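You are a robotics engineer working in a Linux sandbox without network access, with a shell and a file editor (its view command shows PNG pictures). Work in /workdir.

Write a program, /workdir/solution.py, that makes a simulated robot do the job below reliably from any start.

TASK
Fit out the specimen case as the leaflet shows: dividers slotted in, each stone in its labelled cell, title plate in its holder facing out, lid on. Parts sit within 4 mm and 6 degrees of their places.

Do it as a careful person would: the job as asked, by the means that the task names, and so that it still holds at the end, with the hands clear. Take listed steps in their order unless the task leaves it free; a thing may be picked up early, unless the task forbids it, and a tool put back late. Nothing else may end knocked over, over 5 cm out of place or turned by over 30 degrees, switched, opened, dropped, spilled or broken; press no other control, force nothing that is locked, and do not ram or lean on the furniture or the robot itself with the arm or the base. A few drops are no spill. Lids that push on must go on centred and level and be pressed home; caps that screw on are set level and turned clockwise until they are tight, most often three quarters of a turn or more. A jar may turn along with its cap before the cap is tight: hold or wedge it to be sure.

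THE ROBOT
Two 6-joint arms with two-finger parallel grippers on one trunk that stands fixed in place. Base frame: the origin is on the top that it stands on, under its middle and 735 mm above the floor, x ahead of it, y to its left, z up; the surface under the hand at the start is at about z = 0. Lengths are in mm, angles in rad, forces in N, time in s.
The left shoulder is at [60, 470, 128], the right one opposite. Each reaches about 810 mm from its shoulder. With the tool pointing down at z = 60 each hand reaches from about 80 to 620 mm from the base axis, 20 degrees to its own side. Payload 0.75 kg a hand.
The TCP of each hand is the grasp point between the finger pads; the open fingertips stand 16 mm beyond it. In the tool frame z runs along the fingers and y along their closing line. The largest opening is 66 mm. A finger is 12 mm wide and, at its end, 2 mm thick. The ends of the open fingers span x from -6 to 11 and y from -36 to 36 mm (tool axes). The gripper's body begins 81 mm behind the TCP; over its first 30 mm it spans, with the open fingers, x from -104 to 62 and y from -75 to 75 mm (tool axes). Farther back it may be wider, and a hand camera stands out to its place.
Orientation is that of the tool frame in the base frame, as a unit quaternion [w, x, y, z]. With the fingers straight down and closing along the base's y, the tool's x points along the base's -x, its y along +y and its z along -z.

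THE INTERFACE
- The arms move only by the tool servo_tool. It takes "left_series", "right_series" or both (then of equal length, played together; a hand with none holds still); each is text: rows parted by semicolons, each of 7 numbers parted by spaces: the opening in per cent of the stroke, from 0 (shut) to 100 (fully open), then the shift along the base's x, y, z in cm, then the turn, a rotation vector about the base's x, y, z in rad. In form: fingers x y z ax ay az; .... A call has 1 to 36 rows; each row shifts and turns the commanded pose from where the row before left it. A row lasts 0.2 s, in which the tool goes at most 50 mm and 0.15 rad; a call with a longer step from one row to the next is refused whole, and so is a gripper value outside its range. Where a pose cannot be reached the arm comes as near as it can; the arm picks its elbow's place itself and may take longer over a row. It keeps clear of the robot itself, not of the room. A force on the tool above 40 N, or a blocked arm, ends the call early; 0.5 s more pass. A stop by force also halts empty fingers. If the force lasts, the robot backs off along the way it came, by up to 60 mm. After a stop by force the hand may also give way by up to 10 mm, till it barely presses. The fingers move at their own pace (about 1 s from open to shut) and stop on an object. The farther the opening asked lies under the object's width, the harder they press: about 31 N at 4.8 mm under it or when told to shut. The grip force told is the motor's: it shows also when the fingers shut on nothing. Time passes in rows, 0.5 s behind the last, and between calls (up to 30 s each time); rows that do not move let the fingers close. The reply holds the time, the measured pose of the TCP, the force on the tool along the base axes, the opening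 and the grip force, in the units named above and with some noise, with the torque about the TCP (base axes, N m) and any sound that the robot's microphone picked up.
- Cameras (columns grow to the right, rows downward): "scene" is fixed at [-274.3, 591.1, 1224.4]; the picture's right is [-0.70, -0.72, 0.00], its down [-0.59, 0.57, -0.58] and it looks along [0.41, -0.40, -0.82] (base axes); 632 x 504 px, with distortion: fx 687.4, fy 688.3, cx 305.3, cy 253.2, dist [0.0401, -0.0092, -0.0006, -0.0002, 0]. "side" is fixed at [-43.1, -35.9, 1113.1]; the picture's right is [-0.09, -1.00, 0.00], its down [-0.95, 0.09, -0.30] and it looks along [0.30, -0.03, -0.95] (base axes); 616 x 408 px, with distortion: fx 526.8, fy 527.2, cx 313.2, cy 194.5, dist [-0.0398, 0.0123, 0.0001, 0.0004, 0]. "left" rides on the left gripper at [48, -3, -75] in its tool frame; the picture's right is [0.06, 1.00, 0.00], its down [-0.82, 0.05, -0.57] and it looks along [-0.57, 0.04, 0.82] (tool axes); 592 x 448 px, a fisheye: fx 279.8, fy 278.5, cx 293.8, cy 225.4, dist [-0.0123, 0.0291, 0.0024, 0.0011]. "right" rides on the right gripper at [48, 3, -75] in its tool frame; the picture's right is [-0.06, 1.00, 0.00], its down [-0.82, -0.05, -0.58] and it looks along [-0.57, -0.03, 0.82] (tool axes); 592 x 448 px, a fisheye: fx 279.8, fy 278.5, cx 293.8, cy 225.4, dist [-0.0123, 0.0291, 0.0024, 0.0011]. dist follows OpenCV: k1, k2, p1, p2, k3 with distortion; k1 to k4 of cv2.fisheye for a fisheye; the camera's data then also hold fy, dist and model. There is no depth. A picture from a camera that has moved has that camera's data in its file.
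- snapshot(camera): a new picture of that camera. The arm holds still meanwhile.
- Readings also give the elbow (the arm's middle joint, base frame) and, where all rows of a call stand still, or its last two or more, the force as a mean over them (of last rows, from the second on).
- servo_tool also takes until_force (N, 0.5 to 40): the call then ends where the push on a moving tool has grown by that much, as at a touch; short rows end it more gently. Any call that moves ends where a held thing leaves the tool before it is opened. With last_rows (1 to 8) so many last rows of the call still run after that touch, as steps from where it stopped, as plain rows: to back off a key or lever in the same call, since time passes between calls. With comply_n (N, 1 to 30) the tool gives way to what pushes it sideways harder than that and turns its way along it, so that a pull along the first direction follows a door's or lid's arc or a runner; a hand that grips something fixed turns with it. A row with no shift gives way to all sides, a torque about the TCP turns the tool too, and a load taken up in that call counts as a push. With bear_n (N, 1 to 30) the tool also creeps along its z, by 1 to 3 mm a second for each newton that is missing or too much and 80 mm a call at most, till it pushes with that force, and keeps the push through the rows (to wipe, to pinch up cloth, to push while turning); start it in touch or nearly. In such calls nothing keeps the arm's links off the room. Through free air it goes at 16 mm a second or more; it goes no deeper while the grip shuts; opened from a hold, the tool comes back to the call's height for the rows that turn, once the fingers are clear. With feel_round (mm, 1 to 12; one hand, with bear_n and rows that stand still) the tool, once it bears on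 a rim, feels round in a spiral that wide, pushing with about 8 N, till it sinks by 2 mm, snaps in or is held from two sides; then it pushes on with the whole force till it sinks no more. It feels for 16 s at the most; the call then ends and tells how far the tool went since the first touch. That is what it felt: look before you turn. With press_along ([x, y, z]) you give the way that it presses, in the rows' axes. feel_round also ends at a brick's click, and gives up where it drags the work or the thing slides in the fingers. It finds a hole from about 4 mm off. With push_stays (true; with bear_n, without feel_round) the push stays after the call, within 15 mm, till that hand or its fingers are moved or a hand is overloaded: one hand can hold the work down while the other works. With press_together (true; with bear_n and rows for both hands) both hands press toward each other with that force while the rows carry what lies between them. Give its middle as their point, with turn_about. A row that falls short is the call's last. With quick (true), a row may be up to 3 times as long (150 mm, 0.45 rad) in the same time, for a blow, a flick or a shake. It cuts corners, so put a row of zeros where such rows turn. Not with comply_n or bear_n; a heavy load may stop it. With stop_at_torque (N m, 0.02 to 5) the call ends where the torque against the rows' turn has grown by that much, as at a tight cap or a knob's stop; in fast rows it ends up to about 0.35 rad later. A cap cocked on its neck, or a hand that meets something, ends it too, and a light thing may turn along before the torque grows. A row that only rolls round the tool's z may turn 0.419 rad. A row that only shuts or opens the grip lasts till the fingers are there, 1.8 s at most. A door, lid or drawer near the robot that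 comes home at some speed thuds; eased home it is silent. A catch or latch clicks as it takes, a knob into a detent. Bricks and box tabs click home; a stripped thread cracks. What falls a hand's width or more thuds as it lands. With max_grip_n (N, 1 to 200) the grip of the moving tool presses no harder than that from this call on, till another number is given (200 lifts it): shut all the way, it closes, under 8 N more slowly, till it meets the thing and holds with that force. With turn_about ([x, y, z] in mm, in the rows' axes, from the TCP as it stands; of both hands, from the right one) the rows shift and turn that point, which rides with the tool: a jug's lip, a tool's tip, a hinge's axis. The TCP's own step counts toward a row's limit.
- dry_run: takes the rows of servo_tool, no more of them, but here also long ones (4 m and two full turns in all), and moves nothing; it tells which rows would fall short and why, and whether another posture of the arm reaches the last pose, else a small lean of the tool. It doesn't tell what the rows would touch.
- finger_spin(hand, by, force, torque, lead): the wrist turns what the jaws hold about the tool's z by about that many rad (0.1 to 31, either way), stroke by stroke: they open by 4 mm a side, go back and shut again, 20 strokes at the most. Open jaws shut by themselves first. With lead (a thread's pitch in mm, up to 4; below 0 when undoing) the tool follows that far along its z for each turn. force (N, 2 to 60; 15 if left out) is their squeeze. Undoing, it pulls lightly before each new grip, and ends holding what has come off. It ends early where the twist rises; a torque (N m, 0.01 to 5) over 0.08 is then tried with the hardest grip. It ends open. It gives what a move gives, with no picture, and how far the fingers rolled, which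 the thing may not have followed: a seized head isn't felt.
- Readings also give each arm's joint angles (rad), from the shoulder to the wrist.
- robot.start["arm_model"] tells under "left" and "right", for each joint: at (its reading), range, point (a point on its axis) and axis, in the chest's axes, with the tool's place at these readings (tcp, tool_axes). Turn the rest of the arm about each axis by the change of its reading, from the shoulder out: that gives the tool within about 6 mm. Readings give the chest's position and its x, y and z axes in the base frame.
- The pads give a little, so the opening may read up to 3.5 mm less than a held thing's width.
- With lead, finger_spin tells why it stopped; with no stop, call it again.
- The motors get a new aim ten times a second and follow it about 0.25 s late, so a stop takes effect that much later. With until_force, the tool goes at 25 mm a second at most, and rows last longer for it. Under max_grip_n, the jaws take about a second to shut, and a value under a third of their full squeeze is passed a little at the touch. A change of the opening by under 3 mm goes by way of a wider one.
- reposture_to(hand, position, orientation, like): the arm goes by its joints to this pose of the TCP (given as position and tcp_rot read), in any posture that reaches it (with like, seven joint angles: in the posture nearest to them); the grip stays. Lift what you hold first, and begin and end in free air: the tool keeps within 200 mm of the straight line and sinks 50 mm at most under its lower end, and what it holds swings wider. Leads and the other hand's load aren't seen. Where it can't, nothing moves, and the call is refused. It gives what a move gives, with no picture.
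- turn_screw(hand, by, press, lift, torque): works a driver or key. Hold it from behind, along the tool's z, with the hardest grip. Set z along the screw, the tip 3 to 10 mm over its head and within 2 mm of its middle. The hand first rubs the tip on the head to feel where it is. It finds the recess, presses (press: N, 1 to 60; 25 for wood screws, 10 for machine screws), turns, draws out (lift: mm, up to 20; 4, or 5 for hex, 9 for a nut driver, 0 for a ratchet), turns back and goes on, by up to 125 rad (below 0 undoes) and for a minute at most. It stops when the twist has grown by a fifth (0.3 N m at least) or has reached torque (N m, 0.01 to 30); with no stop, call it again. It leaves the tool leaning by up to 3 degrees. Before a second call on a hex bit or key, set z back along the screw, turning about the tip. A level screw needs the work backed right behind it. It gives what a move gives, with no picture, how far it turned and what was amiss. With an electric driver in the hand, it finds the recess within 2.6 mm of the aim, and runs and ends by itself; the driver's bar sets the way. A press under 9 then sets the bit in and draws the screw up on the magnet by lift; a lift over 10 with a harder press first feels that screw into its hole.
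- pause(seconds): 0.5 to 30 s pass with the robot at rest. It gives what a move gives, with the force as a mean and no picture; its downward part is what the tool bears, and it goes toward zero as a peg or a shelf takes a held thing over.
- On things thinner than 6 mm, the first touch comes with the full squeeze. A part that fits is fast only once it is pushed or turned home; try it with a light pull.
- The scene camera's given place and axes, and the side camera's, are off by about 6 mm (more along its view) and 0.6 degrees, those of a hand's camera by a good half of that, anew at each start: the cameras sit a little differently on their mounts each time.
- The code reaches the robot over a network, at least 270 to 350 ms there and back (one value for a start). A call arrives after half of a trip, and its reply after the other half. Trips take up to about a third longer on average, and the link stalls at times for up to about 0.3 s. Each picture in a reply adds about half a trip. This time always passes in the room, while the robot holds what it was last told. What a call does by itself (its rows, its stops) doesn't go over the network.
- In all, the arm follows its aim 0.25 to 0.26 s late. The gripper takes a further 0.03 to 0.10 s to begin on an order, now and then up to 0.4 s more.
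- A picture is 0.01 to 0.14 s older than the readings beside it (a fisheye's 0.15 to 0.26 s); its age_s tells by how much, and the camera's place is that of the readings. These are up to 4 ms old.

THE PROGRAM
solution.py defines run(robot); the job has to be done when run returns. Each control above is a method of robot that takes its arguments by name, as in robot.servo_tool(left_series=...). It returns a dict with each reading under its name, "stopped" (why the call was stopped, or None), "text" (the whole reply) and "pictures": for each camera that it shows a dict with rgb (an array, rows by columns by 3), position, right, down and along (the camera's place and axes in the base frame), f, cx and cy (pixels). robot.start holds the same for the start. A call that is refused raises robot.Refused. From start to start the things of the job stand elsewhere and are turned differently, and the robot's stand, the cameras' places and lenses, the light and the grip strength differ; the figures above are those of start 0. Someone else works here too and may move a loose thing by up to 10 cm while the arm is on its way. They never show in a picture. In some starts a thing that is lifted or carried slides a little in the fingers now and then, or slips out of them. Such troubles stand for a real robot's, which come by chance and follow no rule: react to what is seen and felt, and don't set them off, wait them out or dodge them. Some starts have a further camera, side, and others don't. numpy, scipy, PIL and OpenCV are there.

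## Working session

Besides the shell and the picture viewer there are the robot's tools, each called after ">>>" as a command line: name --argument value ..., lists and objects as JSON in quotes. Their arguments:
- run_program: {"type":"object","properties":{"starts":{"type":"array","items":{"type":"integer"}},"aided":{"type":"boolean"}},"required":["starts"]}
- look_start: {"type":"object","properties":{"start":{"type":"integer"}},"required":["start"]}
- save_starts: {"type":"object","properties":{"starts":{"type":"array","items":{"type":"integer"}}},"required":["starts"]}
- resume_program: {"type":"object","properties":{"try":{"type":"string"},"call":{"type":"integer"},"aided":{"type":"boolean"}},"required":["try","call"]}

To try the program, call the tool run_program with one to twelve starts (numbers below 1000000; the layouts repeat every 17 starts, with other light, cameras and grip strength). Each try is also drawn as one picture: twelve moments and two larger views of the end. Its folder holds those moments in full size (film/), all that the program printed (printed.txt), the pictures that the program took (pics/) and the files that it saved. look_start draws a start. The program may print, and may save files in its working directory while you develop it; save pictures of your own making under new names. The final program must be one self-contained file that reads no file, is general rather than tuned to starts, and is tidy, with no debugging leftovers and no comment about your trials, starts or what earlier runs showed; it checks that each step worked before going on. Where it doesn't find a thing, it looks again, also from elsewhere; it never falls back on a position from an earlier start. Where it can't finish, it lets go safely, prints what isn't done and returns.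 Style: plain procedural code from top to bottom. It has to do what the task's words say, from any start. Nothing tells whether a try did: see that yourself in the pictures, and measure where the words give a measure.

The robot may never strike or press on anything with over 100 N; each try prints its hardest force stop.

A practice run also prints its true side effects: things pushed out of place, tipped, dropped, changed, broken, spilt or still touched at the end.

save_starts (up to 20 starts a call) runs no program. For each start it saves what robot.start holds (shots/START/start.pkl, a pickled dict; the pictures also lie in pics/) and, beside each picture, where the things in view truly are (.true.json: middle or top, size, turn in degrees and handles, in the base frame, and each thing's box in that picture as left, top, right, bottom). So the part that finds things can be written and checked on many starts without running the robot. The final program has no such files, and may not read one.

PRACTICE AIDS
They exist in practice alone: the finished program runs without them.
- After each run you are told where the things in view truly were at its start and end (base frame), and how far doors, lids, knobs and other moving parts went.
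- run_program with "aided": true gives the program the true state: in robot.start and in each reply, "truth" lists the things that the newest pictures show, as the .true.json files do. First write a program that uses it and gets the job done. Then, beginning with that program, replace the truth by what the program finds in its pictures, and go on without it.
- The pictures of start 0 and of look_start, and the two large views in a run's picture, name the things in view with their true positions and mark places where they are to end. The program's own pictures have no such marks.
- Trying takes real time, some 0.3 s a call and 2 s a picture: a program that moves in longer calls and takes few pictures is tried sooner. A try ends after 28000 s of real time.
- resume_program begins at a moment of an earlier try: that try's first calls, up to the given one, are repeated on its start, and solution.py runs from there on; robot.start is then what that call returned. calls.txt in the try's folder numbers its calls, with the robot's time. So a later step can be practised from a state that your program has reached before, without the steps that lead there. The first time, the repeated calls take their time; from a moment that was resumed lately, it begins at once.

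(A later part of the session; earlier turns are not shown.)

>>> run_program --starts '[127,136,134,229,130,117,135,132]' --aided true

```text
start 127: the program ran to its end; ended at 455 s after 173 calls; force stops 0; side effects: none; picture: runs/029_start127/film.png
truly, at the start (base frame, mm): specimen case middle [397.0, -50.0, 35.0], turned -90.0 degrees; short divider middle [520.0, -350.0, 22.0], turned -90.0 degrees; short divider middle [480.0, -350.0, 22.0], turned -90.0 degrees; short divider middle [440.0, -350.0, 22.0], turned -90.0 degrees; long divider middle [250.0, 245.0, 22.0], turned -90.0 degrees; long divider middle [305.0, 245.0, 22.0], turned -90.0 degrees; amethyst cluster middle [137.0, -112.0, 14.0], turned -102.0 degrees; pyrite cube middle [446.0, -228.0, 22.0], turned -86.0 degrees; malachite pebble middle [100.0, -282.0, 11.0], turned -83.0 degrees; quartz crystal middle [207.0, -271.0, 10.0], turned -95.0 degrees; jasper pebble middle [231.0, -547.0, 12.0], turned -37.0 degrees; fossil ammonite middle [161.0, -187.0, 8.0], turned -60.0 degrees; sodalite stone middle [378.0, -310.0, 22.0], turned -168.0 degrees; sulphur lump middle [248.0, -11.0, 22.0], turned -172.0 degrees; obsidian stone middle [399.0, -378.0, 20.0], turned 32.0 degrees; rose quartz middle [676.0, -310.0, 13.0], turned 4.0 degrees
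truly, at the end (base frame, mm): specimen case middle [394.0, -53.0, 35.0], turned -88.0 degrees; short divider middle [520.0, -350.0, 22.0], turned -90.0 degrees; short divider middle [480.0, -350.0, 22.0], turned -90.0 degrees; short divider middle [440.0, -350.0, 22.0], turned -90.0 degrees; long divider middle [250.0, 245.0, 22.0], turned -90.0 degrees; long divider middle [305.0, 245.0, 22.0], turned -90.0 degrees; amethyst cluster middle [137.0, -112.0, 14.0], turned -102.0 degrees; pyrite cube middle [446.0, -227.0, 22.0], turned -86.0 degrees; malachite pebble middle [100.0, -282.0, 11.0], turned -83.0 degrees; quartz crystal middle [207.0, -271.0, 10.0], turned -95.0 degrees; jasper pebble middle [231.0, -547.0, 12.0], turned -37.0 degrees; fossil ammonite middle [161.0, -187.0, 8.0], turned -60.0 degrees; sodalite stone middle [378.0, -310.0, 22.0], turned -168.0 degrees; sulphur lump middle [248.0, -11.0, 22.0], turned -172.0 degrees; obsidian stone middle [399.0, -378.0, 20.0], turned 32.0 degrees; rose quartz middle [676.0, -310.0, 13.0], turned 4.0 degrees
[102] title plate: trial
[121] title plate: the title plate does not go into its holder
[138] title plate: trial
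[152] title plate: trial
[173] True

start 136: the program ran to its end; ended at 426 s after 156 calls; force stops 0; side effects: none; picture: runs/029_start136/film.png
truly, at the start (base frame, mm): specimen case middle [397.0, 0.0, 35.0], turned -90.0 degrees; short divider middle [520.0, -300.0, 22.0], turned -90.0 degrees; short divider middle [480.0, -300.0, 22.0], turned -90.0 degrees; short divider middle [440.0, -300.0, 22.0], turned -90.0 degrees; long divider middle [250.0, 295.0, 22.0], turned -90.0 degrees; long divider middle [305.0, 295.0, 22.0], turned -90.0 degrees; amethyst cluster middle [227.0, -268.0, 23.0], turned -27.0 degrees; pyrite cube middle [429.0, -516.0, 13.0], turned -108.0 degrees; malachite pebble middle [393.0, -181.0, 20.0], turned 89.0 degrees; quartz crystal middle [171.0, -3.0, 10.0], turned -170.0 degrees; jasper pebble middle [296.0, -396.0, 21.0], turned -148.0 degrees; fossil ammonite middle [242.0, -517.0, 8.0], turned -178.0 degrees; sodalite stone middle [378.0, -260.0, 22.0], turned -168.0 degrees; sulphur lump middle [235.0, 1.0, 22.0], turned -3.0 degrees; obsidian stone middle [130.0, -205.0, 11.0], turned -28.0 degrees; rose quartz middle [115.0, -344.0, 13.0], turned 49.0 degrees
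truly, at the end (base frame, mm): specimen case middle [396.0, -2.0, 35.0], turned -89.0 degrees; short divider middle [520.0, -300.0, 22.0], turned -90.0 degrees; short divider middle [480.0, -300.0, 22.0], turned -90.0 degrees; short divider middle [440.0, -300.0, 22.0], turned -90.0 degrees; long divider middle [250.0, 295.0, 22.0], turned -90.0 degrees; long divider middle [305.0, 295.0, 22.0], turned -90.0 degrees; amethyst cluster middle [227.0, -268.0, 23.0], turned -28.0 degrees; pyrite cube middle [429.0, -516.0, 13.0], turned -108.0 degrees; malachite pebble middle [393.0, -181.0, 20.0], turned 89.0 degrees; quartz crystal middle [171.0, -3.0, 10.0], turned -170.0 degrees; jasper pebble middle [296.0, -396.0, 21.0], turned -149.0 degrees; fossil ammonite middle [242.0, -517.0, 8.0], turned -178.0 degrees; sodalite stone middle [378.0, -260.0, 22.0], turned -168.0 degrees; sulphur lump middle [235.0, 1.0, 22.0], turned -3.0 degrees; obsidian stone middle [130.0, -205.0, 11.0], turned -28.0 degrees; rose quartz middle [115.0, -344.0, 13.0], turned 49.0 degrees
[101] title plate: trial
[117] title plate: trial
[133] title plate: trial
[156] True

start 134: the program ran to its end; ended at 429 s after 165 calls; force stops 0; side effects: none; picture: runs/029_start134/film.png
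truly, at the start (base frame, mm): specimen case middle [397.0, -50.0, 35.0], turned -90.0 degrees; short divider middle [520.0, -350.0, 22.0], turned -90.0 degrees; short divider middle [480.0, -350.0, 22.0], turned -90.0 degrees; short divider middle [440.0, -350.0, 22.0], turned -90.0 degrees; long divider middle [250.0, 245.0, 22.0], turned -90.0 degrees; long divider middle [305.0, 245.0, 22.0], turned -90.0 degrees; amethyst cluster middle [414.0, -545.0, 14.0], turned 73.0 degrees; pyrite cube middle [231.0, -241.0, 22.0], turned 14.0 degrees; malachite pebble middle [236.0, -38.0, 20.0], turned 0.0 degrees; quartz crystal middle [110.0, -288.0, 10.0], turned 174.0 degrees; jasper pebble middle [396.0, -457.0, 21.0], turned -34.0 degrees; fossil ammonite middle [123.0, 18.0, 8.0], turned -120.0 degrees; sodalite stone middle [378.0, -310.0, 22.0], turned -168.0 degrees; sulphur lump middle [570.0, -320.0, 13.0], turned 145.0 degrees; obsidian stone middle [299.0, -308.0, 20.0], turned 156.0 degrees; rose quartz middle [515.0, -477.0, 22.0], turned -75.0 degrees
truly, at the end (base frame, mm): specimen case middle [391.0, -54.0, 35.0], turned -89.0 degrees; short divider middle [520.0, -350.0, 22.0], turned -90.0 degrees; short divider middle [480.0, -350.0, 22.0], turned -90.0 degrees; short divider middle [440.0, -350.0, 22.0], turned -90.0 degrees; long divider middle [250.0, 245.0, 22.0], turned -90.0 degrees; long divider middle [305.0, 245.0, 22.0], turned -90.0 degrees; amethyst cluster middle [414.0, -545.0, 14.0], turned 73.0 degrees; pyrite cube middle [231.0, -241.0, 22.0], turned 14.0 degrees; malachite pebble middle [236.0, -38.0, 20.0], turned 0.0 degrees; quartz crystal middle [110.0, -288.0, 10.0], turned 174.0 degrees; jasper pebble middle [396.0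, -457.0, 21.0], turned -34.0 degrees; fossil ammonite middle [123.0, 18.0, 8.0], turned -120.0 degrees; sodalite stone middle [378.0, -310.0, 22.0], turned -168.0 degrees; sulphur lump middle [570.0, -320.0, 13.0], turned 145.0 degrees; obsidian stone middle [299.0, -308.0, 20.0], turned 156.0 degrees; rose quartz middle [515.0, -477.0, 22.0], turned -75.0 degrees
[104] title plate: trial
[123] title plate: trial
[142] title plate: trial
[165] True

start 229: the program ran to its end; ended at 398 s after 157 calls; force stops 0; side effects: none; picture: runs/029_start229/film.png
truly, at the start (base frame, mm): specimen case middle [397.0, -50.0, 35.0], turned -90.0 degrees; short divider middle [520.0, -350.0, 22.0], turned -90.0 degrees; short divider middle [480.0, -350.0, 22.0], turned -90.0 degrees; short divider middle [440.0, -350.0, 22.0], turned -90.0 degrees; long divider middle [250.0, 245.0, 22.0], turned -90.0 degrees; long divider middle [305.0, 245.0, 22.0], turned -90.0 degrees; amethyst cluster middle [137.0, -112.0, 14.0], turned -102.0 degrees; pyrite cube middle [446.0, -228.0, 22.0], turned -86.0 degrees; malachite pebble middle [100.0, -282.0, 11.0], turned -83.0 degrees; quartz crystal middle [206.0, -271.0, 10.0], turned -95.0 degrees; jasper pebble middle [231.0, -547.0, 12.0], turned -37.0 degrees; fossil ammonite middle [161.0, -187.0, 8.0], turned -60.0 degrees; sodalite stone middle [378.0, -310.0, 22.0], turned -168.0 degrees; sulphur lump middle [248.0, -11.0, 22.0], turned -172.0 degrees; obsidian stone middle [399.0, -378.0, 20.0], turned 32.0 degrees; rose quartz middle [676.0, -310.0, 13.0], turned 4.0 degrees
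truly, at the end (base frame, mm): specimen case middle [391.0, -54.0, 35.0], turned -89.0 degrees; short divider middle [520.0, -350.0, 22.0], turned -90.0 degrees; short divider middle [480.0, -350.0, 22.0], turned -90.0 degrees; short divider middle [440.0, -350.0, 22.0], turned -90.0 degrees; long divider middle [250.0, 245.0, 22.0], turned -90.0 degrees; long divider middle [305.0, 245.0, 22.0], turned -90.0 degrees; amethyst cluster middle [137.0, -112.0, 14.0], turned -102.0 degrees; pyrite cube middle [446.0, -228.0, 22.0], turned -86.0 degrees; malachite pebble middle [100.0, -282.0, 11.0], turned -83.0 degrees; quartz crystal middle [206.0, -271.0, 10.0], turned -95.0 degrees; jasper pebble middle [231.0, -547.0, 12.0], turned -37.0 degrees; fossil ammonite middle [161.0, -187.0, 8.0], turned -60.0 degrees; sodalite stone middle [378.0, -310.0, 22.0], turned -168.0 degrees; sulphur lump middle [248.0, -11.0, 22.0], turned -172.0 degrees; obsidian stone middle [399.0, -378.0, 20.0], turned 32.0 degrees; rose quartz middle [676.0, -310.0, 13.0], turned 4.0 degrees
[101] title plate: trial
[120] title plate: trial
[137] title plate: trial
[157] True

start 130: the program ran to its end; ended at 628 s after 238 calls; force stops 0; side effects: none; picture: runs/029_start130/film.png
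truly, at the start (base frame, mm): specimen case middle [397.0, 50.0, 35.0], turned -90.0 degrees; short divider middle [520.0, -250.0, 22.0], turned -90.0 degrees; short divider middle [480.0, -250.0, 22.0], turned -90.0 degrees; short divider middle [440.0, -250.0, 22.0], turned -90.0 degrees; long divider middle [250.0, 345.0, 22.0], turned -90.0 degrees; long divider middle [305.0, 345.0, 22.0], turned -90.0 degrees; amethyst cluster middle [64.0, -229.0, 14.0], turned -177.0 degrees; pyrite cube middle [143.0, -13.0, 13.0], turned 34.0 degrees; malachite pebble middle [244.0, 74.0, 20.0], turned -149.0 degrees; quartz crystal middle [626.0, -202.0, 10.0], turned 90.0 degrees; jasper pebble middle [618.0, -276.0, 12.0], turned 142.0 degrees; fossil ammonite middle [383.0, -150.0, 17.0], turned -160.0 degrees; sodalite stone middle [378.0, -210.0, 22.0], turned -168.0 degrees; sulphur lump middle [112.0, -99.0, 13.0], turned -12.0 degrees; obsidian stone middle [148.0, -359.0, 11.0], turned -15.0 degrees; rose quartz middle [306.0, -437.0, 13.0], turned -110.0 degrees
truly, at the end (base frame, mm): specimen case middle [397.0, 51.0, 35.0], turned -90.0 degrees; short divider middle [520.0, -250.0, 22.0], turned -90.0 degrees; short divider middle [480.0, -250.0, 22.0], turned -90.0 degrees; short divider middle [440.0, -250.0, 22.0], turned -90.0 degrees; long divider middle [250.0, 345.0, 22.0], turned -90.0 degrees; long divider middle [305.0, 345.0, 22.0], turned -90.0 degrees; amethyst cluster middle [64.0, -229.0, 14.0], turned -177.0 degrees; pyrite cube middle [143.0, -13.0, 13.0], turned 34.0 degrees; malachite pebble middle [244.0, 74.0, 20.0], turned -149.0 degrees; quartz crystal middle [626.0, -202.0, 10.0], turned 90.0 degrees; jasper pebble middle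 [618.0, -276.0, 12.0], turned 142.0 degrees; fossil ammonite middle [383.0, -150.0, 17.0], turned -160.0 degrees; sodalite stone middle [378.0, -210.0, 22.0], turned -168.0 degrees; sulphur lump middle [112.0, -99.0, 13.0], turned -12.0 degrees; obsidian stone middle [148.0, -359.0, 11.0], turned -15.0 degrees; rose quartz middle [306.0, -437.0, 13.0], turned -110.0 degrees
[101] title plate: the title plate does not go into its holder
[117] title plate: trial
[134] title plate: trial
[150] title plate: trial
[164] title plate: the title plate does not go into its holder
[178] title plate: the title plate does not go into its holder
[195] title plate: the title plate does not go into its holder
[215] title plate: the title plate is not seen in its place
[228] title plate: the fingers did not close on the title plate
[238] title plate: the title plate is not where it was
[238] False

start 117: the program ran to its end; ended at 546 s after 208 calls; force stops 0; side effects: none; picture: runs/029_start117/film.png
truly, at the start (base frame, mm): specimen case middle [397.0, -50.0, 35.0], turned -90.0 degrees; short divider middle [520.0, -350.0, 22.0], turned -90.0 degrees; short divider middle [480.0, -350.0, 22.0], turned -90.0 degrees; short divider middle [440.0, -350.0, 22.0], turned -90.0 degrees; long divider middle [250.0, 245.0, 22.0], turned -90.0 degrees; long divider middle [305.0, 245.0, 22.0], turned -90.0 degrees; amethyst cluster middle [414.0, -545.0, 14.0], turned 73.0 degrees; pyrite cube middle [231.0, -241.0, 22.0], turned 14.0 degrees; malachite pebble middle [236.0, -38.0, 20.0], turned 0.0 degrees; quartz crystal middle [110.0, -288.0, 10.0], turned 174.0 degrees; jasper pebble middle [396.0, -457.0, 21.0], turned -34.0 degrees; fossil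 ammonite middle [123.0, 18.0, 8.0], turned -120.0 degrees; sodalite stone middle [378.0, -310.0, 22.0], turned -168.0 degrees; sulphur lump middle [570.0, -320.0, 13.0], turned 145.0 degrees; obsidian stone middle [299.0, -308.0, 20.0], turned 156.0 degrees; rose quartz middle [515.0, -477.0, 22.0], turned -75.0 degrees
truly, at the end (base frame, mm): specimen case middle [389.0, -61.0, 35.0], turned -85.0 degrees; short divider middle [520.0, -350.0, 22.0], turned -90.0 degrees; short divider middle [480.0, -350.0, 22.0], turned -90.0 degrees; short divider middle [440.0, -350.0, 22.0], turned -90.0 degrees; long divider middle [250.0, 245.0, 22.0], turned -90.0 degrees; long divider middle [305.0, 245.0, 22.0], turned -90.0 degrees; amethyst cluster middle [414.0, -545.0, 14.0], turned 73.0 degrees; pyrite cube middle [231.0, -241.0, 22.0], turned 14.0 degrees; malachite pebble middle [236.0, -38.0, 20.0], turned 0.0 degrees; quartz crystal middle [110.0, -288.0, 10.0], turned 174.0 degrees; jasper pebble middle [396.0, -457.0, 21.0], turned -34.0 degrees; fossil ammonite middle [123.0, 18.0, 8.0], turned -120.0 degrees; sodalite stone middle [378.0, -310.0, 22.0], turned -168.0 degrees; sulphur lump middle [570.0, -320.0, 13.0], turned 145.0 degrees; obsidian stone middle [299.0, -308.0, 20.0], turned 156.0 degrees; rose quartz middle [515.0, -477.0, 22.0], turned -75.0 degrees
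[102] title plate: the title plate does not go into its holder
[117] title plate: trial
[133] title plate: trial
[150] title plate: trial
[169] title plate: the title plate does not go into its holder
[188] title plate: the title plate does not go into its holder
[208] True

start 135: the program ran to its end; ended at 394 s after 153 calls; force stops 0; side effects: none; picture: runs/029_start135/film.png
truly, at the start (base frame, mm): specimen case middle [397.0, 50.0, 35.0], turned -90.0 degrees; short divider middle [520.0, -250.0, 22.0], turned -90.0 degrees; short divider middle [480.0, -250.0, 22.0], turned -90.0 degrees; short divider middle [440.0, -250.0, 22.0], turned -90.0 degrees; long divider middle [250.0, 345.0, 22.0], turned -90.0 degrees; long divider middle [305.0, 345.0, 22.0], turned -90.0 degrees; amethyst cluster middle [243.0, -308.0, 23.0], turned 163.0 degrees; pyrite cube middle [146.0, -355.0, 13.0], turned -160.0 degrees; malachite pebble middle [160.0, -260.0, 11.0], turned -145.0 degrees; quartz crystal middle [109.0, -33.0, 10.0], turned -121.0 degrees; jasper pebble middle [314.0, -397.0, 18.0], turned -117.0 degrees; fossil ammonite middle [253.0, 54.0, 17.0], turned -114.0 degrees; sodalite stone middle [378.0, -210.0, 22.0], turned -168.0 degrees; sulphur lump middle [208.0, -425.0, 13.0], turned -178.0 degrees; obsidian stone middle [119.0, -134.0, 11.0], turned 114.0 degrees; rose quartz middle [589.0, -273.0, 13.0], turned -8.0 degrees
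truly, at the end (base frame, mm): specimen case middle [397.0, 50.0, 35.0], turned -90.0 degrees; short divider middle [520.0, -250.0, 22.0], turned -90.0 degrees; short divider middle [480.0, -250.0, 22.0], turned -90.0 degrees; short divider middle [440.0, -250.0, 22.0], turned -90.0 degrees; long divider middle [250.0, 345.0, 22.0], turned -90.0 degrees; long divider middle [305.0, 345.0, 22.0], turned -90.0 degrees; amethyst cluster middle [243.0, -308.0, 23.0], turned 163.0 degrees; pyrite cube middle [146.0, -355.0, 13.0], turned -160.0 degrees; malachite pebble middle [160.0, -260.0, 11.0], turned -145.0 degrees; quartz crystal middle [109.0, -33.0, 10.0], turned -121.0 degrees; jasper pebble middle [314.0, -397.0, 18.0], turned -117.0 degrees; fossil ammonite middle [253.0, 54.0, 17.0], turned -114.0 degrees; sodalite stone middle [378.0, -210.0, 22.0], turned -168.0 degrees; sulphur lump middle [208.0, -425.0, 13.0], turned -178.0 degrees; obsidian stone middle [119.0, -134.0, 11.0], turned 114.0 degrees; rose quartz middle [589.0, -273.0, 13.0], turned -8.0 degrees
[105] title plate: trial
[122] title plate: trial
[136] title plate: trial
[153] True

start 132: the program ran to its end; ended at 395 s after 154 calls; force stops 0; side effects: none; picture: runs/029_start132/film.png
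truly, at the start (base frame, mm): specimen case middle [397.0, 50.0, 35.0], turned -90.0 degrees; short divider middle [520.0, -250.0, 22.0], turned -90.0 degrees; short divider middle [480.0, -250.0, 22.0], turned -90.0 degrees; short divider middle [440.0, -250.0, 22.0], turned -90.0 degrees; long divider middle [250.0, 345.0, 22.0], turned -90.0 degrees; long divider middle [305.0, 345.0, 22.0], turned -90.0 degrees; amethyst cluster middle [382.0, -363.0, 23.0], turned -159.0 degrees; pyrite cube middle [324.0, -123.0, 22.0], turned -128.0 degrees; malachite pebble middle [261.0, -172.0, 20.0], turned 5.0 degrees; quartz crystal middle [181.0, 183.0, 10.0], turned 84.0 degrees; jasper pebble middle [173.0, -359.0, 12.0], turned 116.0 degrees; fossil ammonite middle [281.0, -340.0, 17.0], turned 44.0 degrees; sodalite stone middle [181.0, -250.0, 13.0], turned 82.0 degrees; sulphur lump middle [324.0, -203.0, 22.0], turned 56.0 degrees; obsidian stone middle [566.0, -262.0, 11.0], turned 64.0 degrees; rose quartz middle [421.0, -468.0, 13.0], turned 69.0 degrees
truly, at the end (base frame, mm): specimen case middle [397.0, 50.0, 35.0], turned -90.0 degrees; short divider middle [520.0, -250.0, 22.0], turned -90.0 degrees; short divider middle [480.0, -250.0, 22.0], turned -90.0 degrees; short divider middle [440.0, -250.0, 22.0], turned -90.0 degrees; long divider middle [250.0, 345.0, 22.0], turned -90.0 degrees; long divider middle [305.0, 345.0, 22.0], turned -90.0 degrees; amethyst cluster middle [382.0, -363.0, 23.0], turned -159.0 degrees; pyrite cube middle [324.0, -123.0, 22.0], turned -128.0 degrees; malachite pebble middle [261.0, -172.0, 20.0], turned 5.0 degrees; quartz crystal middle [181.0, 183.0, 10.0], turned 84.0 degrees; jasper pebble middle [173.0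, -359.0, 12.0], turned 116.0 degrees; fossil ammonite middle [281.0, -340.0, 17.0], turned 44.0 degrees; sodalite stone middle [181.0, -250.0, 13.0], turned 82.0 degrees; sulphur lump middle [324.0, -203.0, 22.0], turned 56.0 degrees; obsidian stone middle [566.0, -262.0, 11.0], turned 64.0 degrees; rose quartz middle [421.0, -468.0, 13.0], turned 69.0 degrees
[101] title plate: trial
[118] title plate: trial
[136] title plate: trial
[154] True
```

```bash
cd /workdir; for d in runs/029_*; do echo $d; grep -E "led|ends|seat|title plate:|Trace|Error|held by" $d/diag.txt | grep -v aligned | sed 's/held by //; s/seen by .*\] 0/0/' | cut -c1-100; done
```

```text
runs/029_start117
  78   seat True 94.6 94.6 [-50.4 -79.6  -8.7   0.    0.    0. ]
  89   right 0.6 [ 1.3  0.1 -0.1  0.4 -0.1  0.1]
  96   led [-0.2  2.9  4.4  1.  -0.  -0.1]
  97   led [-0.1  1.5  2.6  0.3 -0.2 -0.1]
  98   led [-0.  -0.2  2.3 -0.  -0.   0.1]
  99   led [ 0.2  0.  -0.1 -0.6 -0.5  0.7]
 101   right 0.58 [-0.   0.1  0.   0.   0.  -0. ]
 101   ends [  8.3 -14. ] [ 2.2  5.3 -2.8 18.6 -2.2  5.1]
 102 title plate: the title plate does not go into its holder
 108   right 0.66 [  4.   -0.4   4.   -0.2 -19.7   0.4]
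 113   led [ 0.4  0.5  1.   0.3 -0.2  0.2]
 114   led [ 0.4 -1.2  2.8 -0.2 -0.3 -0.2]
 116   right 0.68 [ 0.   0.  -0.   0.  -0.1  0. ]
 116   ends [ 1.8 -1.7] [ 1.5 -0.1  0.1  2.9 -1.2  0.8]
 117 title plate: trial
 123   right 0.65 [-0.7  0.   1.  -0.3 -2.1  0.2]
 129   led [-1.  -2.3  0.7 -0.1  0.3 -0.1]
 130   led [ 0.4  0.6  1.9  0.2 -0.3  0.3]
 132   right 0.66 [ 0.  -0.  -0.   0.1  0.   0.1]
 132   ends [-0.1 -0.9] [ 1.5  1.  -0.5  0.7 -0.8  0.4]
 133 title plate: trial
 139   right 0.7 [ 0.3 -1.  -0.1 -1.5 -1.2 -0.5]
 146   led [-0.7 -0.7  0.4 -0.1  0.  -0. ]
 147   led [-0.5 -0.1  2.4 -0.1  0.  -0.2]
 149   right 0.59 [-0.  -0.  -0.1 -0.1  0.   0.1]
 149   ends [-1.1 -0.6] [ 0.7  0.8 -0.9 -0.4  2.3  0.2]
 150 title plate: trial
 156   right 0.68 [-0.9 -0.3  0.8  0.4  0.2 -0.4]
 163   led [-0.6  4.7  5.1  1.1 -0.1  0.1]
 164   led [-0.7  1.2  2.   0.3 -0.1 -0. ]
 165   led [-0.5  0.2  1.7  0.  -0.1 -0.1]
 166   led [-0.8  2.2  4.2 -0.  -0.6  0.9]
 168   right 0.75 [ 0.  -0.  -0.  -0.  -0.1 -0. ]
 168   ends [-1.5  6.2] [-0.   0.5  2.4 -6.3 -0.1 -0.7]
 169 title plate: the title plate does not go into its holder
 175   right 0.57 [ 0.1 -0.1  1.8  0.2  0.9  0. ]
 182   led [-1.2  1.9  4.   0.6  0.3 -0.2]
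 183   led [-1.   2.3  3.   0.7  0.1 -0.2]
 184   led [-1.1  0.2 -0.   0.3 -0.  -0.2]
 185   led [-1.   1.4  4.1 -0.1 -0.7  1. ]
 187   right 0.73 [-0. -0. -0. -0. -0.  0.]
 187   ends [-1.3  6.1] [-0.   1.6  2.4 -6.   0.3 -0. ]
 188 title plate: the title plate does not go into its holder
 194   right 0.62 [ 0.3 -0.4  0.8  0.6 -0.9 -0.3]
 200   led [-2.1  1.1  0.4  0.1 -0.   0.1]
 201   led [-1.4 -0.1  2.8  0.1 -0.3  0.2]
 203   right 0.7 [-0.   0.  -0.1 -0.   0.1 -0.1]
 203   ends [-0.5  1.5] [-0.3  0.1  0.5 -1.6  0.4 -0.8]
 208   seat quality 0.78
 208   seat True 1.2 1.2 [0.8 0.7 0.6 0.1 0.2 0.1]
runs/029_start127
  78   seat True 94.7 94.7 [-50.4 -79.7  -8.4   0.   -0.   -0.2]
  89   right 0.67 [-0.8  0.3  0.1 -0.2  0.1 -0.2]
  96   led [-0.5  3.6  4.7  1.1 -0.2  0. ]
  97   led [-0.6  0.1  2.8  0.1 -0.  -0.1]
  98   led [-0.   1.5  1.1  0.5  0.   0.2]
  99   led [ 0.4 -0.4  1.1 -0.8 -0.4  0.3]
 101   right 0.77 [ 0. -0.  0. -0. -0. -0.]
 101   ends [-0.7 -1. ] [ 0.5 -0.2 -0.8  0.2 -0.2  0.3]
 102 title plate: trial
 108   right 0.79 [-0.8  0.5 -0.7  0.5  0.5  0.4]
 115   led [-0.8  0.1  1.5  0.1  0.   0.1]
 116   led [-0.   1.2  3.5  0.4  0.1 -0. ]
 117   led [-0.2  1.4  1.6  0.3 -0.1  0.2]
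 118   led [-0.9  2.   4.   0.5 -0.5  0.1]
 120   right 0.69 [ 0.  -0.   0.  -0.1 -0.1  0. ]
 120   ends [-1.2  6.1] [-0.4  0.6  2.4 -6.   0.6 -0.9]
 121 title plate: the title plate does not go into its holder
 127   right 0.61 [-0.  -0.2  1.4  0.4  1.5 -0.2]
 132   led [-1.4  0.4  2.4  0.3  0.2  0. ]
 133   led [-1.  -0.1  2.8  0.1  0.   0. ]
 134   led [-0.7  1.   1.8  0.2  0.2  0.2]
 135   led [-0.5 -0.3  2.7 -0.1 -0.1  0.2]
 137   right 0.72 [-0.  -0.  -0.1 -0.   0.1  0. ]
 137   ends [-0.8  1.4] [-0.   0.4  0.3 -1.8  1.4 -0.1]
 138 title plate: trial
 144   right 0.67 [-0.6  0.2  0.7  1.8  1.1 -0.4]
 148   led [-1.1  0.3  0.3  0.2 -0.   0.3]
 149   led [-0.8 -0.2  2.4  0.2 -0.1  0.3]
 151   right 0.69 [ 0.  -0.  -0.1 -0.1 -0.   0. ]
 151   ends [-0.5 -0.7] [ 0.2  0.  -0.6  0.2  1.5  0.4]
 152 title plate: trial
 158   right 0.64 [-0.1  0.   0.6  1.8  0.6 -0. ]
 165   led [-1.2  1.5  0.2  0.4 -0.1 -0.2]
 166   led [-0.3  0.   1.9  0.1 -0.2  0.2]
 168   right 0.73 [ 0.1  0.  -0.1  0.  -0.2  0. ]
 168   ends [-0.9 -0.9] [ 0.4  1.3 -0.9 -0.   1.6  0.8]
 173   seat quality 0.73
 173   seat True 0.8 1.8 [-0.8 -0.   0.2 -0.5  3.4  0. ]
runs/029_start130
  78   seat True 95.2 95.3 [-50.8 -80.1  -8.6  -0.    0.    0.1]
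  90   left 0.72 [-0.3  0.1 -1.7 -0.3  0.6 -0.3]
  97   led [-1.8 -1.7 -0.8 -0.1  0.1 -0.3]
  98   led [-2.8 -2.7  6.6 -0.8 -0.3 -0.3]
 100   left 0.73 [ 0.  0. -0.  0. -0.  0.]
 100   ends [1.3 8.1] [-1.3 -3.9  4.7 -5.5 -1.  -1.1]
 101 title plate: the title plate does not go into its holder
 107   left 0.76 [-0.7 -0.2  0.4  0.  -0.2 -0. ]
 113   led [-0.2  1.6  0.9  0.1  0.1  0.2]
 114   led [-0.2  0.1  3.5 -0.4  0.1  0.2]
 116   left 0.78 [-0.  -0.  -0.1  0.   0.  -0. ]
 116   ends [-2.2  2.2] [ 0.7 -0.2 -0.  -3.6 -0.3 -0.7]
 117 title plate: trial
 123   left 0.76 [-0.6  0.2  1.1 -0.1  1.8  0.2]
 130   led [-0.2 -0.7 -0.2 -0.1  0.1 -0.1]
 131   led [-0.  -0.4  2.8 -0.3 -0.1 -0.1]
 133   left 0.76 [ 0. -0. -0.  0. -0.  0.]
 133   ends [0.5 0.5] [ 0.6  0.1  0.5 -0.  -0.2 -0. ]
 134 title plate: trial
 140   left 0.74 [-0.1  0.4  0.2 -0.2  0.9 -0. ]
 146   led [ 0.2 -0.7 -0.6 -0.  -0.1 -0.2]
 147   led [ 0.2 -0.4  2.2 -0.4  0.   0. ]
 149   left 0.75 [ 0. -0. -0.  0. -0.  0.]
 149   ends [-0.6  0.6] [ 0.9  0.2 -0.  -1.  -0.3 -0.2]
 150 title plate: trial
 156   left 0.77 [-0.7 -0.1  0.  -0.1  0.7  0. ]
 160   led [-0.4  1.   0.8  0.   0.1  0.1]
 161   led [-0.3 -0.1  2.9 -0.2  0.1 -0.1]
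 163   left 0.71 [-0.   0.  -0.1 -0.  -0.   0. ]
 163   ends [-9.4  8.4] [  0.9  -2.6  -0.5 -14.7   0.3  -3.6]
 164 title plate: the title plate does not go into its holder
 170   left 0.75 [-2.8 -0.1  2.2 -0.  14.7 -0.4]
 174   led [-0.6 -0.5  0.7 -0.1 -0.  -0.3]
 175   led [-0.1 -0.3  2.6  0.   0.   0.2]
 177   left 0.71 [ 0.  -0.  -0.1 -0.  -0.1 -0. ]
 177   ends [-7.   5.8] [  1.   -2.3  -0.6 -10.4  -0.2  -2.7]
 178 title plate: the title plate does not go into its holder
 184   left 0.7 [-3.2  0.   1.8  0.3 10.4  0.1]
 191   led [-0.   0.6  0.2 -0.   0.2 -0.1]
 192   led [ 0.   0.2  2.7 -0.4 -0.1 -0.1]
 194   left 0.69 [-0. -0. -0. -0.  0.  0.]
 194   ends [-11.8  10.8] [  1.1  -3.2  -0.5 -18.7   0.2  -4.7]
 195 title plate: the title plate does not go into its holder
 201   left 0.58 [-1.5  0.  -5.1 -0.   0.1  0.1]
 208   led [-1.6  1.   1.1  0.   0.2 -0. ]
 209   led [-0.8  0.7 -0.5  0.3  0.1  0.1]
 211   left 0.69 [ 0.  -0.   0.1 -0.   0.  -0. ]
 211   ends [-1.1 -1.6] [-0.3  1.4 -1.3  0.4  0.3 -0.2]
 215   seat quality 0.56
 215   seat True 17.0 17.1 [-0.6  0.7 17.  -0.2  1.2  0.3]
 215 title plate: the title plate is not seen in its place
 217   seat quality 0.57
 217   seat True 16.4 16.5 [-0.1  0.2 16.4  0.   1.1  0.6]
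 228 title plate: the fingers did not close on the title plate
 231   seat quality 0.55
 231   seat True 17.2 17.7 [-0.8  0.5 17.2 -0.7  1.3 -0.2]
 238 title plate: the title plate is not where it was
runs/029_start132
  78   seat True 96.0 96.0 [-50.3 -81.3  -8.4  -0.    0.    0.2]
  90   left 0.74 [-0.2 -0.  -3.8 -1.4 -6.4  0.5]
  97   led [-1.2  0.2 -0.7  0.1 -0.   0.1]
  98   led [-0.6  1.8  4.1 -0.3  0.3  0.6]
 100   left 0.68 [-0.   0.   0.   0.  -0.  -0.1]
 100   ends [3.1 1.6] [ 0.6  2.4  2.3  1.2  1.2 -0.3]
 101 title plate: trial
 107   left 0.76 [-1.3 -0.1  3.7  2.   5.4  1.1]
 114   led [-0.4 -0.8 -0.   0.  -0.2 -0. ]
 115   led [-0.6 -0.4  2.6 -0.2 -0.1 -0.2]
 117   left 0.64 [ 0.   0.1  0.   0.1 -0.   0.1]
 117   ends [-0.   0.9] [ 0.8  0.1  0.4 -0.7 -2.   0.2]
 118 title plate: trial
 124   left 0.73 [-0.4 -0.5  1.2 -0.2  0.3 -0.7]
 130   led [-0.7 -0.8  1.6 -0.1 -0.4 -0.3]
 131   led [-0.4  0.7  1.7  0.1 -0.1 -0. ]
 132   led [-0.3 -0.7  1.5 -0.2  0.1 -0. ]
 133   led [ 0.3 -0.1  2.3 -0.2  0.1  0.1]
 135   left 0.69 [ 0.  0. -0.  0. -0.  0.]
 135   ends [ 0.  -0.2] [ 1.3  0.4 -0.1  0.2 -0.3  0.3]
 136 title plate: trial
 142   left 0.68 [-1.2 -0.2  0.8 -0.2  0.5  0.4]
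 147   led [ 0.1 -0.5  0.7 -0.1  0.2  0.4]
 148   led [-0.  -0.   3.1 -0.3  0.1  0.2]
 150   left 0.66 [ 0.  -0.  -0.1 -0.  -0.  -0. ]
 150   ends [0.2 0.2] [ 1.1  0.4  0.2  0.   0.1 -0.1]
 154   seat quality 0.77
 154   seat True 0.8 0.9 [ 0.6 -0.3  0.5 -0.2  0.1 -0.1]
runs/029_start134
  78   seat True 94.7 94.7 [-50.5 -79.6  -8.5   0.    0.    0.1]
  91   right 0.7 [-0.1 -0.   0.1 -0.3 -0.2 -0.1]
  98   led [-0.3  4.3  5.3  1.1 -0.3  0.2]
  99   led [-0.8  1.1  3.4  0.4 -0.2 -0.1]
 100   led [-0.5  1.1  2.4  0.2  0.   0. ]
 101   led [ 0.5 -0.2  0.1 -0.2 -0.3  0.4]
 103   right 0.58 [ 0.1  0.  -0.  -0.   0.  -0. ]
 103   ends [ 0.2 -6.2] [ 1.7  0.5 -3.   5.2 -0.4  1.9]
 104 title plate: trial
 110   right 0.71 [ 0.1 -0.4  0.6  0.3 -3.3 -0. ]
 117   led [-1.7  1.1  2.6  0.2  0.1  0. ]
 118   led [-1.5  1.2  2.4  0.1  0.   0. ]
 119   led [-1.5  1.3  0.5  0.4 -0.   0.2]
 120   led [-0.9 -1.2  0.5 -0.1  0.   0.2]
 122   right 0.65 [-0.   0.  -0.1 -0.1 -0.   0. ]
 122   ends [-1.8 -1.8] [ 0.8 -1.  -1.8  0.   2.   0.6]
 123 title plate: trial
 129   right 0.69 [-1.2 -0.7  0.7  0.5 -0.2 -0.2]
 136   led [-1.3  0.3  2.1  0.3  0.   0.1]
 137   led [-0.5  0.5  2.6  0.1 -0.1  0. ]
 138   led [-0.9  1.6  2.   0.5  0.   0.2]
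 139   led [-0.2 -0.2  2.  -0.2  0.   0.1]
 141   right 0.7 [ 0. -0. -0. -0.  0.  0.]
 141   ends [-0.3 -0. ] [ 0.3  0.8 -0.2 -0.3  0.6  0.2]
 142 title plate: trial
 148   right 0.68 [-0.5  0.4  0.2  1.8 -0.4 -0.6]
 155   led [-0.5  4.7  4.9  1.  -0.1 -0. ]
 156   led [-0.5  0.6  2.1  0.3 -0.2  0. ]
 157   led [-0.4  1.3  0.9  0.4 -0.   0.2]
 158   led [ 0.7 -0.1 -0.1 -0.7 -0.4  0.4]
 160   right 0.73 [-0.  -0.  -0.  -0.1  0.1 -0.1]
 160   ends [-3.9 -0.2] [ 0.7 -1.1 -2.1 -3.   1.8 -0.8]
 165   seat quality 0.72
 165   seat True 1.8 4.1 [-1.3 -0.3  1.2 -2.1  4.  -1.1]
runs/029_start135
  78   seat True 95.1 95.1 [-50.3 -80.3  -8.3   0.    0.1   0. ]
  93   left 0.69 [ 1.3  0.4  0.3  0.4 -2.1  0.3]
 100   led [-0.8 -1.1  1.8 -0.2 -0.1 -0.1]
 101   led [-0.5 -0.2  1.4 -0.1 -0.1 -0. ]
 102   led [-0.4 -1.8  3.1 -0.5 -0.3 -0.1]
 104   left 0.73 [-0.  0. -0.  0. -0. -0.]
 104   ends [2.5 0.2] [ 0.4  0.2  1.4  1.9 -1.4  0.3]
 105 title plate: trial
 111   left 0.7 [ 0.7 -0.5  0.  -0.6 -0.3  0.2]
 118   led [-0.8 -1.1 -0.7 -0.1  0.2 -0.1]
 119   led [-1.4 -0.4  3.3 -0.6 -0.1 -0.1]
 121   left 0.71 [ 0.2  0.3 -0.3  0.7 -0.2 -0.2]
 121   ends [0.8 1.5] [ 0.3  0.5  1.2 -0.6 -0.5 -0.3]
 122 title plate: trial
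 128   left 0.71 [-1.  -0.5  1.  -0.2  0.4 -0.2]
 132   led [-0.2  1.3  1.2  0.2 -0.  -0. ]
 133   led [-0.1  0.8  3.6 -0.4  0.3 -0.1]
 135   left 0.66 [ 0.  -0.1 -0.  -0.2 -0.  -0. ]
 135   ends [1.3 1.3] [ 0.6  0.8  1.3 -0.  -0.5  0.1]
 136 title plate: trial
 142   left 0.74 [ 0.   0.2 -0.1 -0.6 -0.5  0.4]
 146   led [-0.8  1.1  0.4  0.2  0.  -0.2]
 147   led [-0.5 -0.6  3.  -0.3 -0.2 -0.2]
 149   left 0.66 [ 0.   0.  -0.1  0.  -0.  -0.1]
 149   ends [-0.4  0.9] [ 0.7  0.4  0.3 -1.  -0.5 -0.4]
 153   seat quality 0.77
 153   seat True 0.9 1.0 [ 0.2  0.5  0.6 -0.1  0.2 -0. ]
runs/029_start136
  78   seat True 95.0 95.1 [-50.7 -79.9  -8.1  -0.    0.   -0.2]
  90   right 0.68 [-0.7 -0.1  0.4  0.2 -1.2 -0. ]
  95   led [-1.8  1.1  5.7  0.5 -0.2 -0.1]
  96   led [-1.1  1.   3.4  0.3  0.1  0.2]
  97   led [-0.7  2.   2.5  0.4  0.1  0.1]
  98   led [-0.5  0.1  1.5 -0.4 -0.3  0.1]
 100   right 0.61 [-0.  -0.1 -0.1 -0.3  0.   0. ]
 100   ends [-0.6 -1. ] [ 0.4  0.8 -0.8  0.4 -0.1  0.2]
 101 title plate: trial
 107   right 0.63 [-2.3  0.2 -9.4 -0.  -0.3  0.1]
 111   led [-0.3 -1.6  1.8  0.  -0.1  0.2]
 112   led [-0.3  0.9  1.6  0.2  0.1  0.1]
 113   led [ 0.7 -0.3  0.7  0.  -0.2 -0.2]
 114   led [ 0.9  0.4 -4.7 -0.2 -0.1  0.2]
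 116   right 0.66 [ 0.   0.   0.1 -0.  -0.  -0. ]
 116   ends [-5.4 -6.2] [ 1.6  0.6 -5.8  0.6  0.3  0.1]
 117 title plate: trial
 123   right 0.69 [ 1.6 -0.3  7.8 -0.  -0.4  0.1]
 128   led [-0.9  0.3  2.3  0.2 -0.1  0. ]
 129   led [-0.8 -0.5  1.4 -0.2 -0.   0.1]
 130   led [-0.4 -0.1  1.4 -0.1 -0.   0. ]
 132   right 0.7 [ 0.  -0.  -0.1 -0.   0.   0. ]
 132   ends [-2.  -2.9] [ 0.7  0.2 -2.4  0.7 -0.2  0.3]
 133 title plate: trial
 139   right 0.67 [-0.2 -0.3 -0.4 -0.2 -1.4 -0. ]
 146   led [-1.3  1.1  6.5  0.5  0.   0.3]
 147   led [-0.6  2.2  3.7  0.6 -0.1  0.1]
 148   led [-0.8  0.5  1.   0.3 -0.1 -0.1]
 149   led [-0.4 -0.6 -1.4 -0.6 -0.1  0.1]
 151   right 0.75 [ 0.  0.  0.  0. -0. -0.]
 151   ends [-4.5 -2.6] [ 1.2  0.4 -3.5 -1.5 -0.7 -0.4]
 156   seat quality 0.77
 156   seat True 1.1 1.3 [ 0.4 -0.2  1.  -0.4  0.4 -0.3]
runs/029_start229
  78   seat True 94.8 94.8 [-50.5 -79.8  -8.3   0.   -0.   -0.1]
  90   right 0.66 [ 0.2 -0.1  0.6  0.2 -0.3  0. ]
  95   led [-1.1  0.8  5.   0.6 -0.3  0.2]
  96   led [-0.2  1.9  3.9  0.7 -0.   0. ]
  97   led [-0.3  1.3  2.5  0.2 -0.1 -0. ]
  98   led [ 0.1 -0.5  0.7 -0.5 -0.4  0.4]
 100   right 0.7 [ 0.1  0.   0.   0.1  0.  -0. ]
 100   ends [ 0.8 -4.9] [ 1.3  0.1 -2.1  4.7 -0.2  1.5]
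 101 title plate: trial
 107   right 0.72 [-0.2 -0.3  0.2 -0.4 -2.8 -0.2]
 114   led [-0.9  0.9  1.8  0.3 -0.3  0.2]
 115   led [-1.1  2.5  2.6  0.6 -0.   0.2]
 116   led [-0.7 -0.3  1.2 -0.  -0.1  0.2]
 117   led [-0.1 -1.2  1.7 -0.3 -0.  -0.2]
 119   right 0.72 [ 0. -0. -0. -0. -0.  0.]
 119   ends [ 0.6 -2.8] [ 0.8 -0.  -1.1  2.8 -0.2  1.2]
 120 title plate: trial
 126   right 0.7 [ 0.7 -0.2  0.4  0.  -4.3 -0.5]
 133   led [-1.3  1.8  0.8 -0.   0.   0.1]
 134   led [ 0.3 -1.   3.1  0.  -0.   0.1]
 136   right 0.6 [ 0.  0. -0. -0.  0.  0.]
 136   ends [0.7 0.4] [ 1.8 -1.   0.5  0.2 -0.6  0.1]
 137 title plate: trial
 143   right 0.7 [-0.8  0.2 -1.7 -0.2 -0.9  0.1]
 150   led [-0.6 -0.6  1.   0.1 -0.1  0. ]
 151   led [ 0.7 -0.6  1.9 -0.  -0.  -0.2]
 153   right 0.62 [ 0. -0. -0.  0. -0.  0.]
 153   ends [-0.  -2.8] [ 1.6  1.4 -1.4  2.3 -0.2  0.8]
 157   seat quality 0.72
 157   seat True 1.2 1.5 [-0.  -0.6  1.1 -0.4  0.1 -0.1]
```

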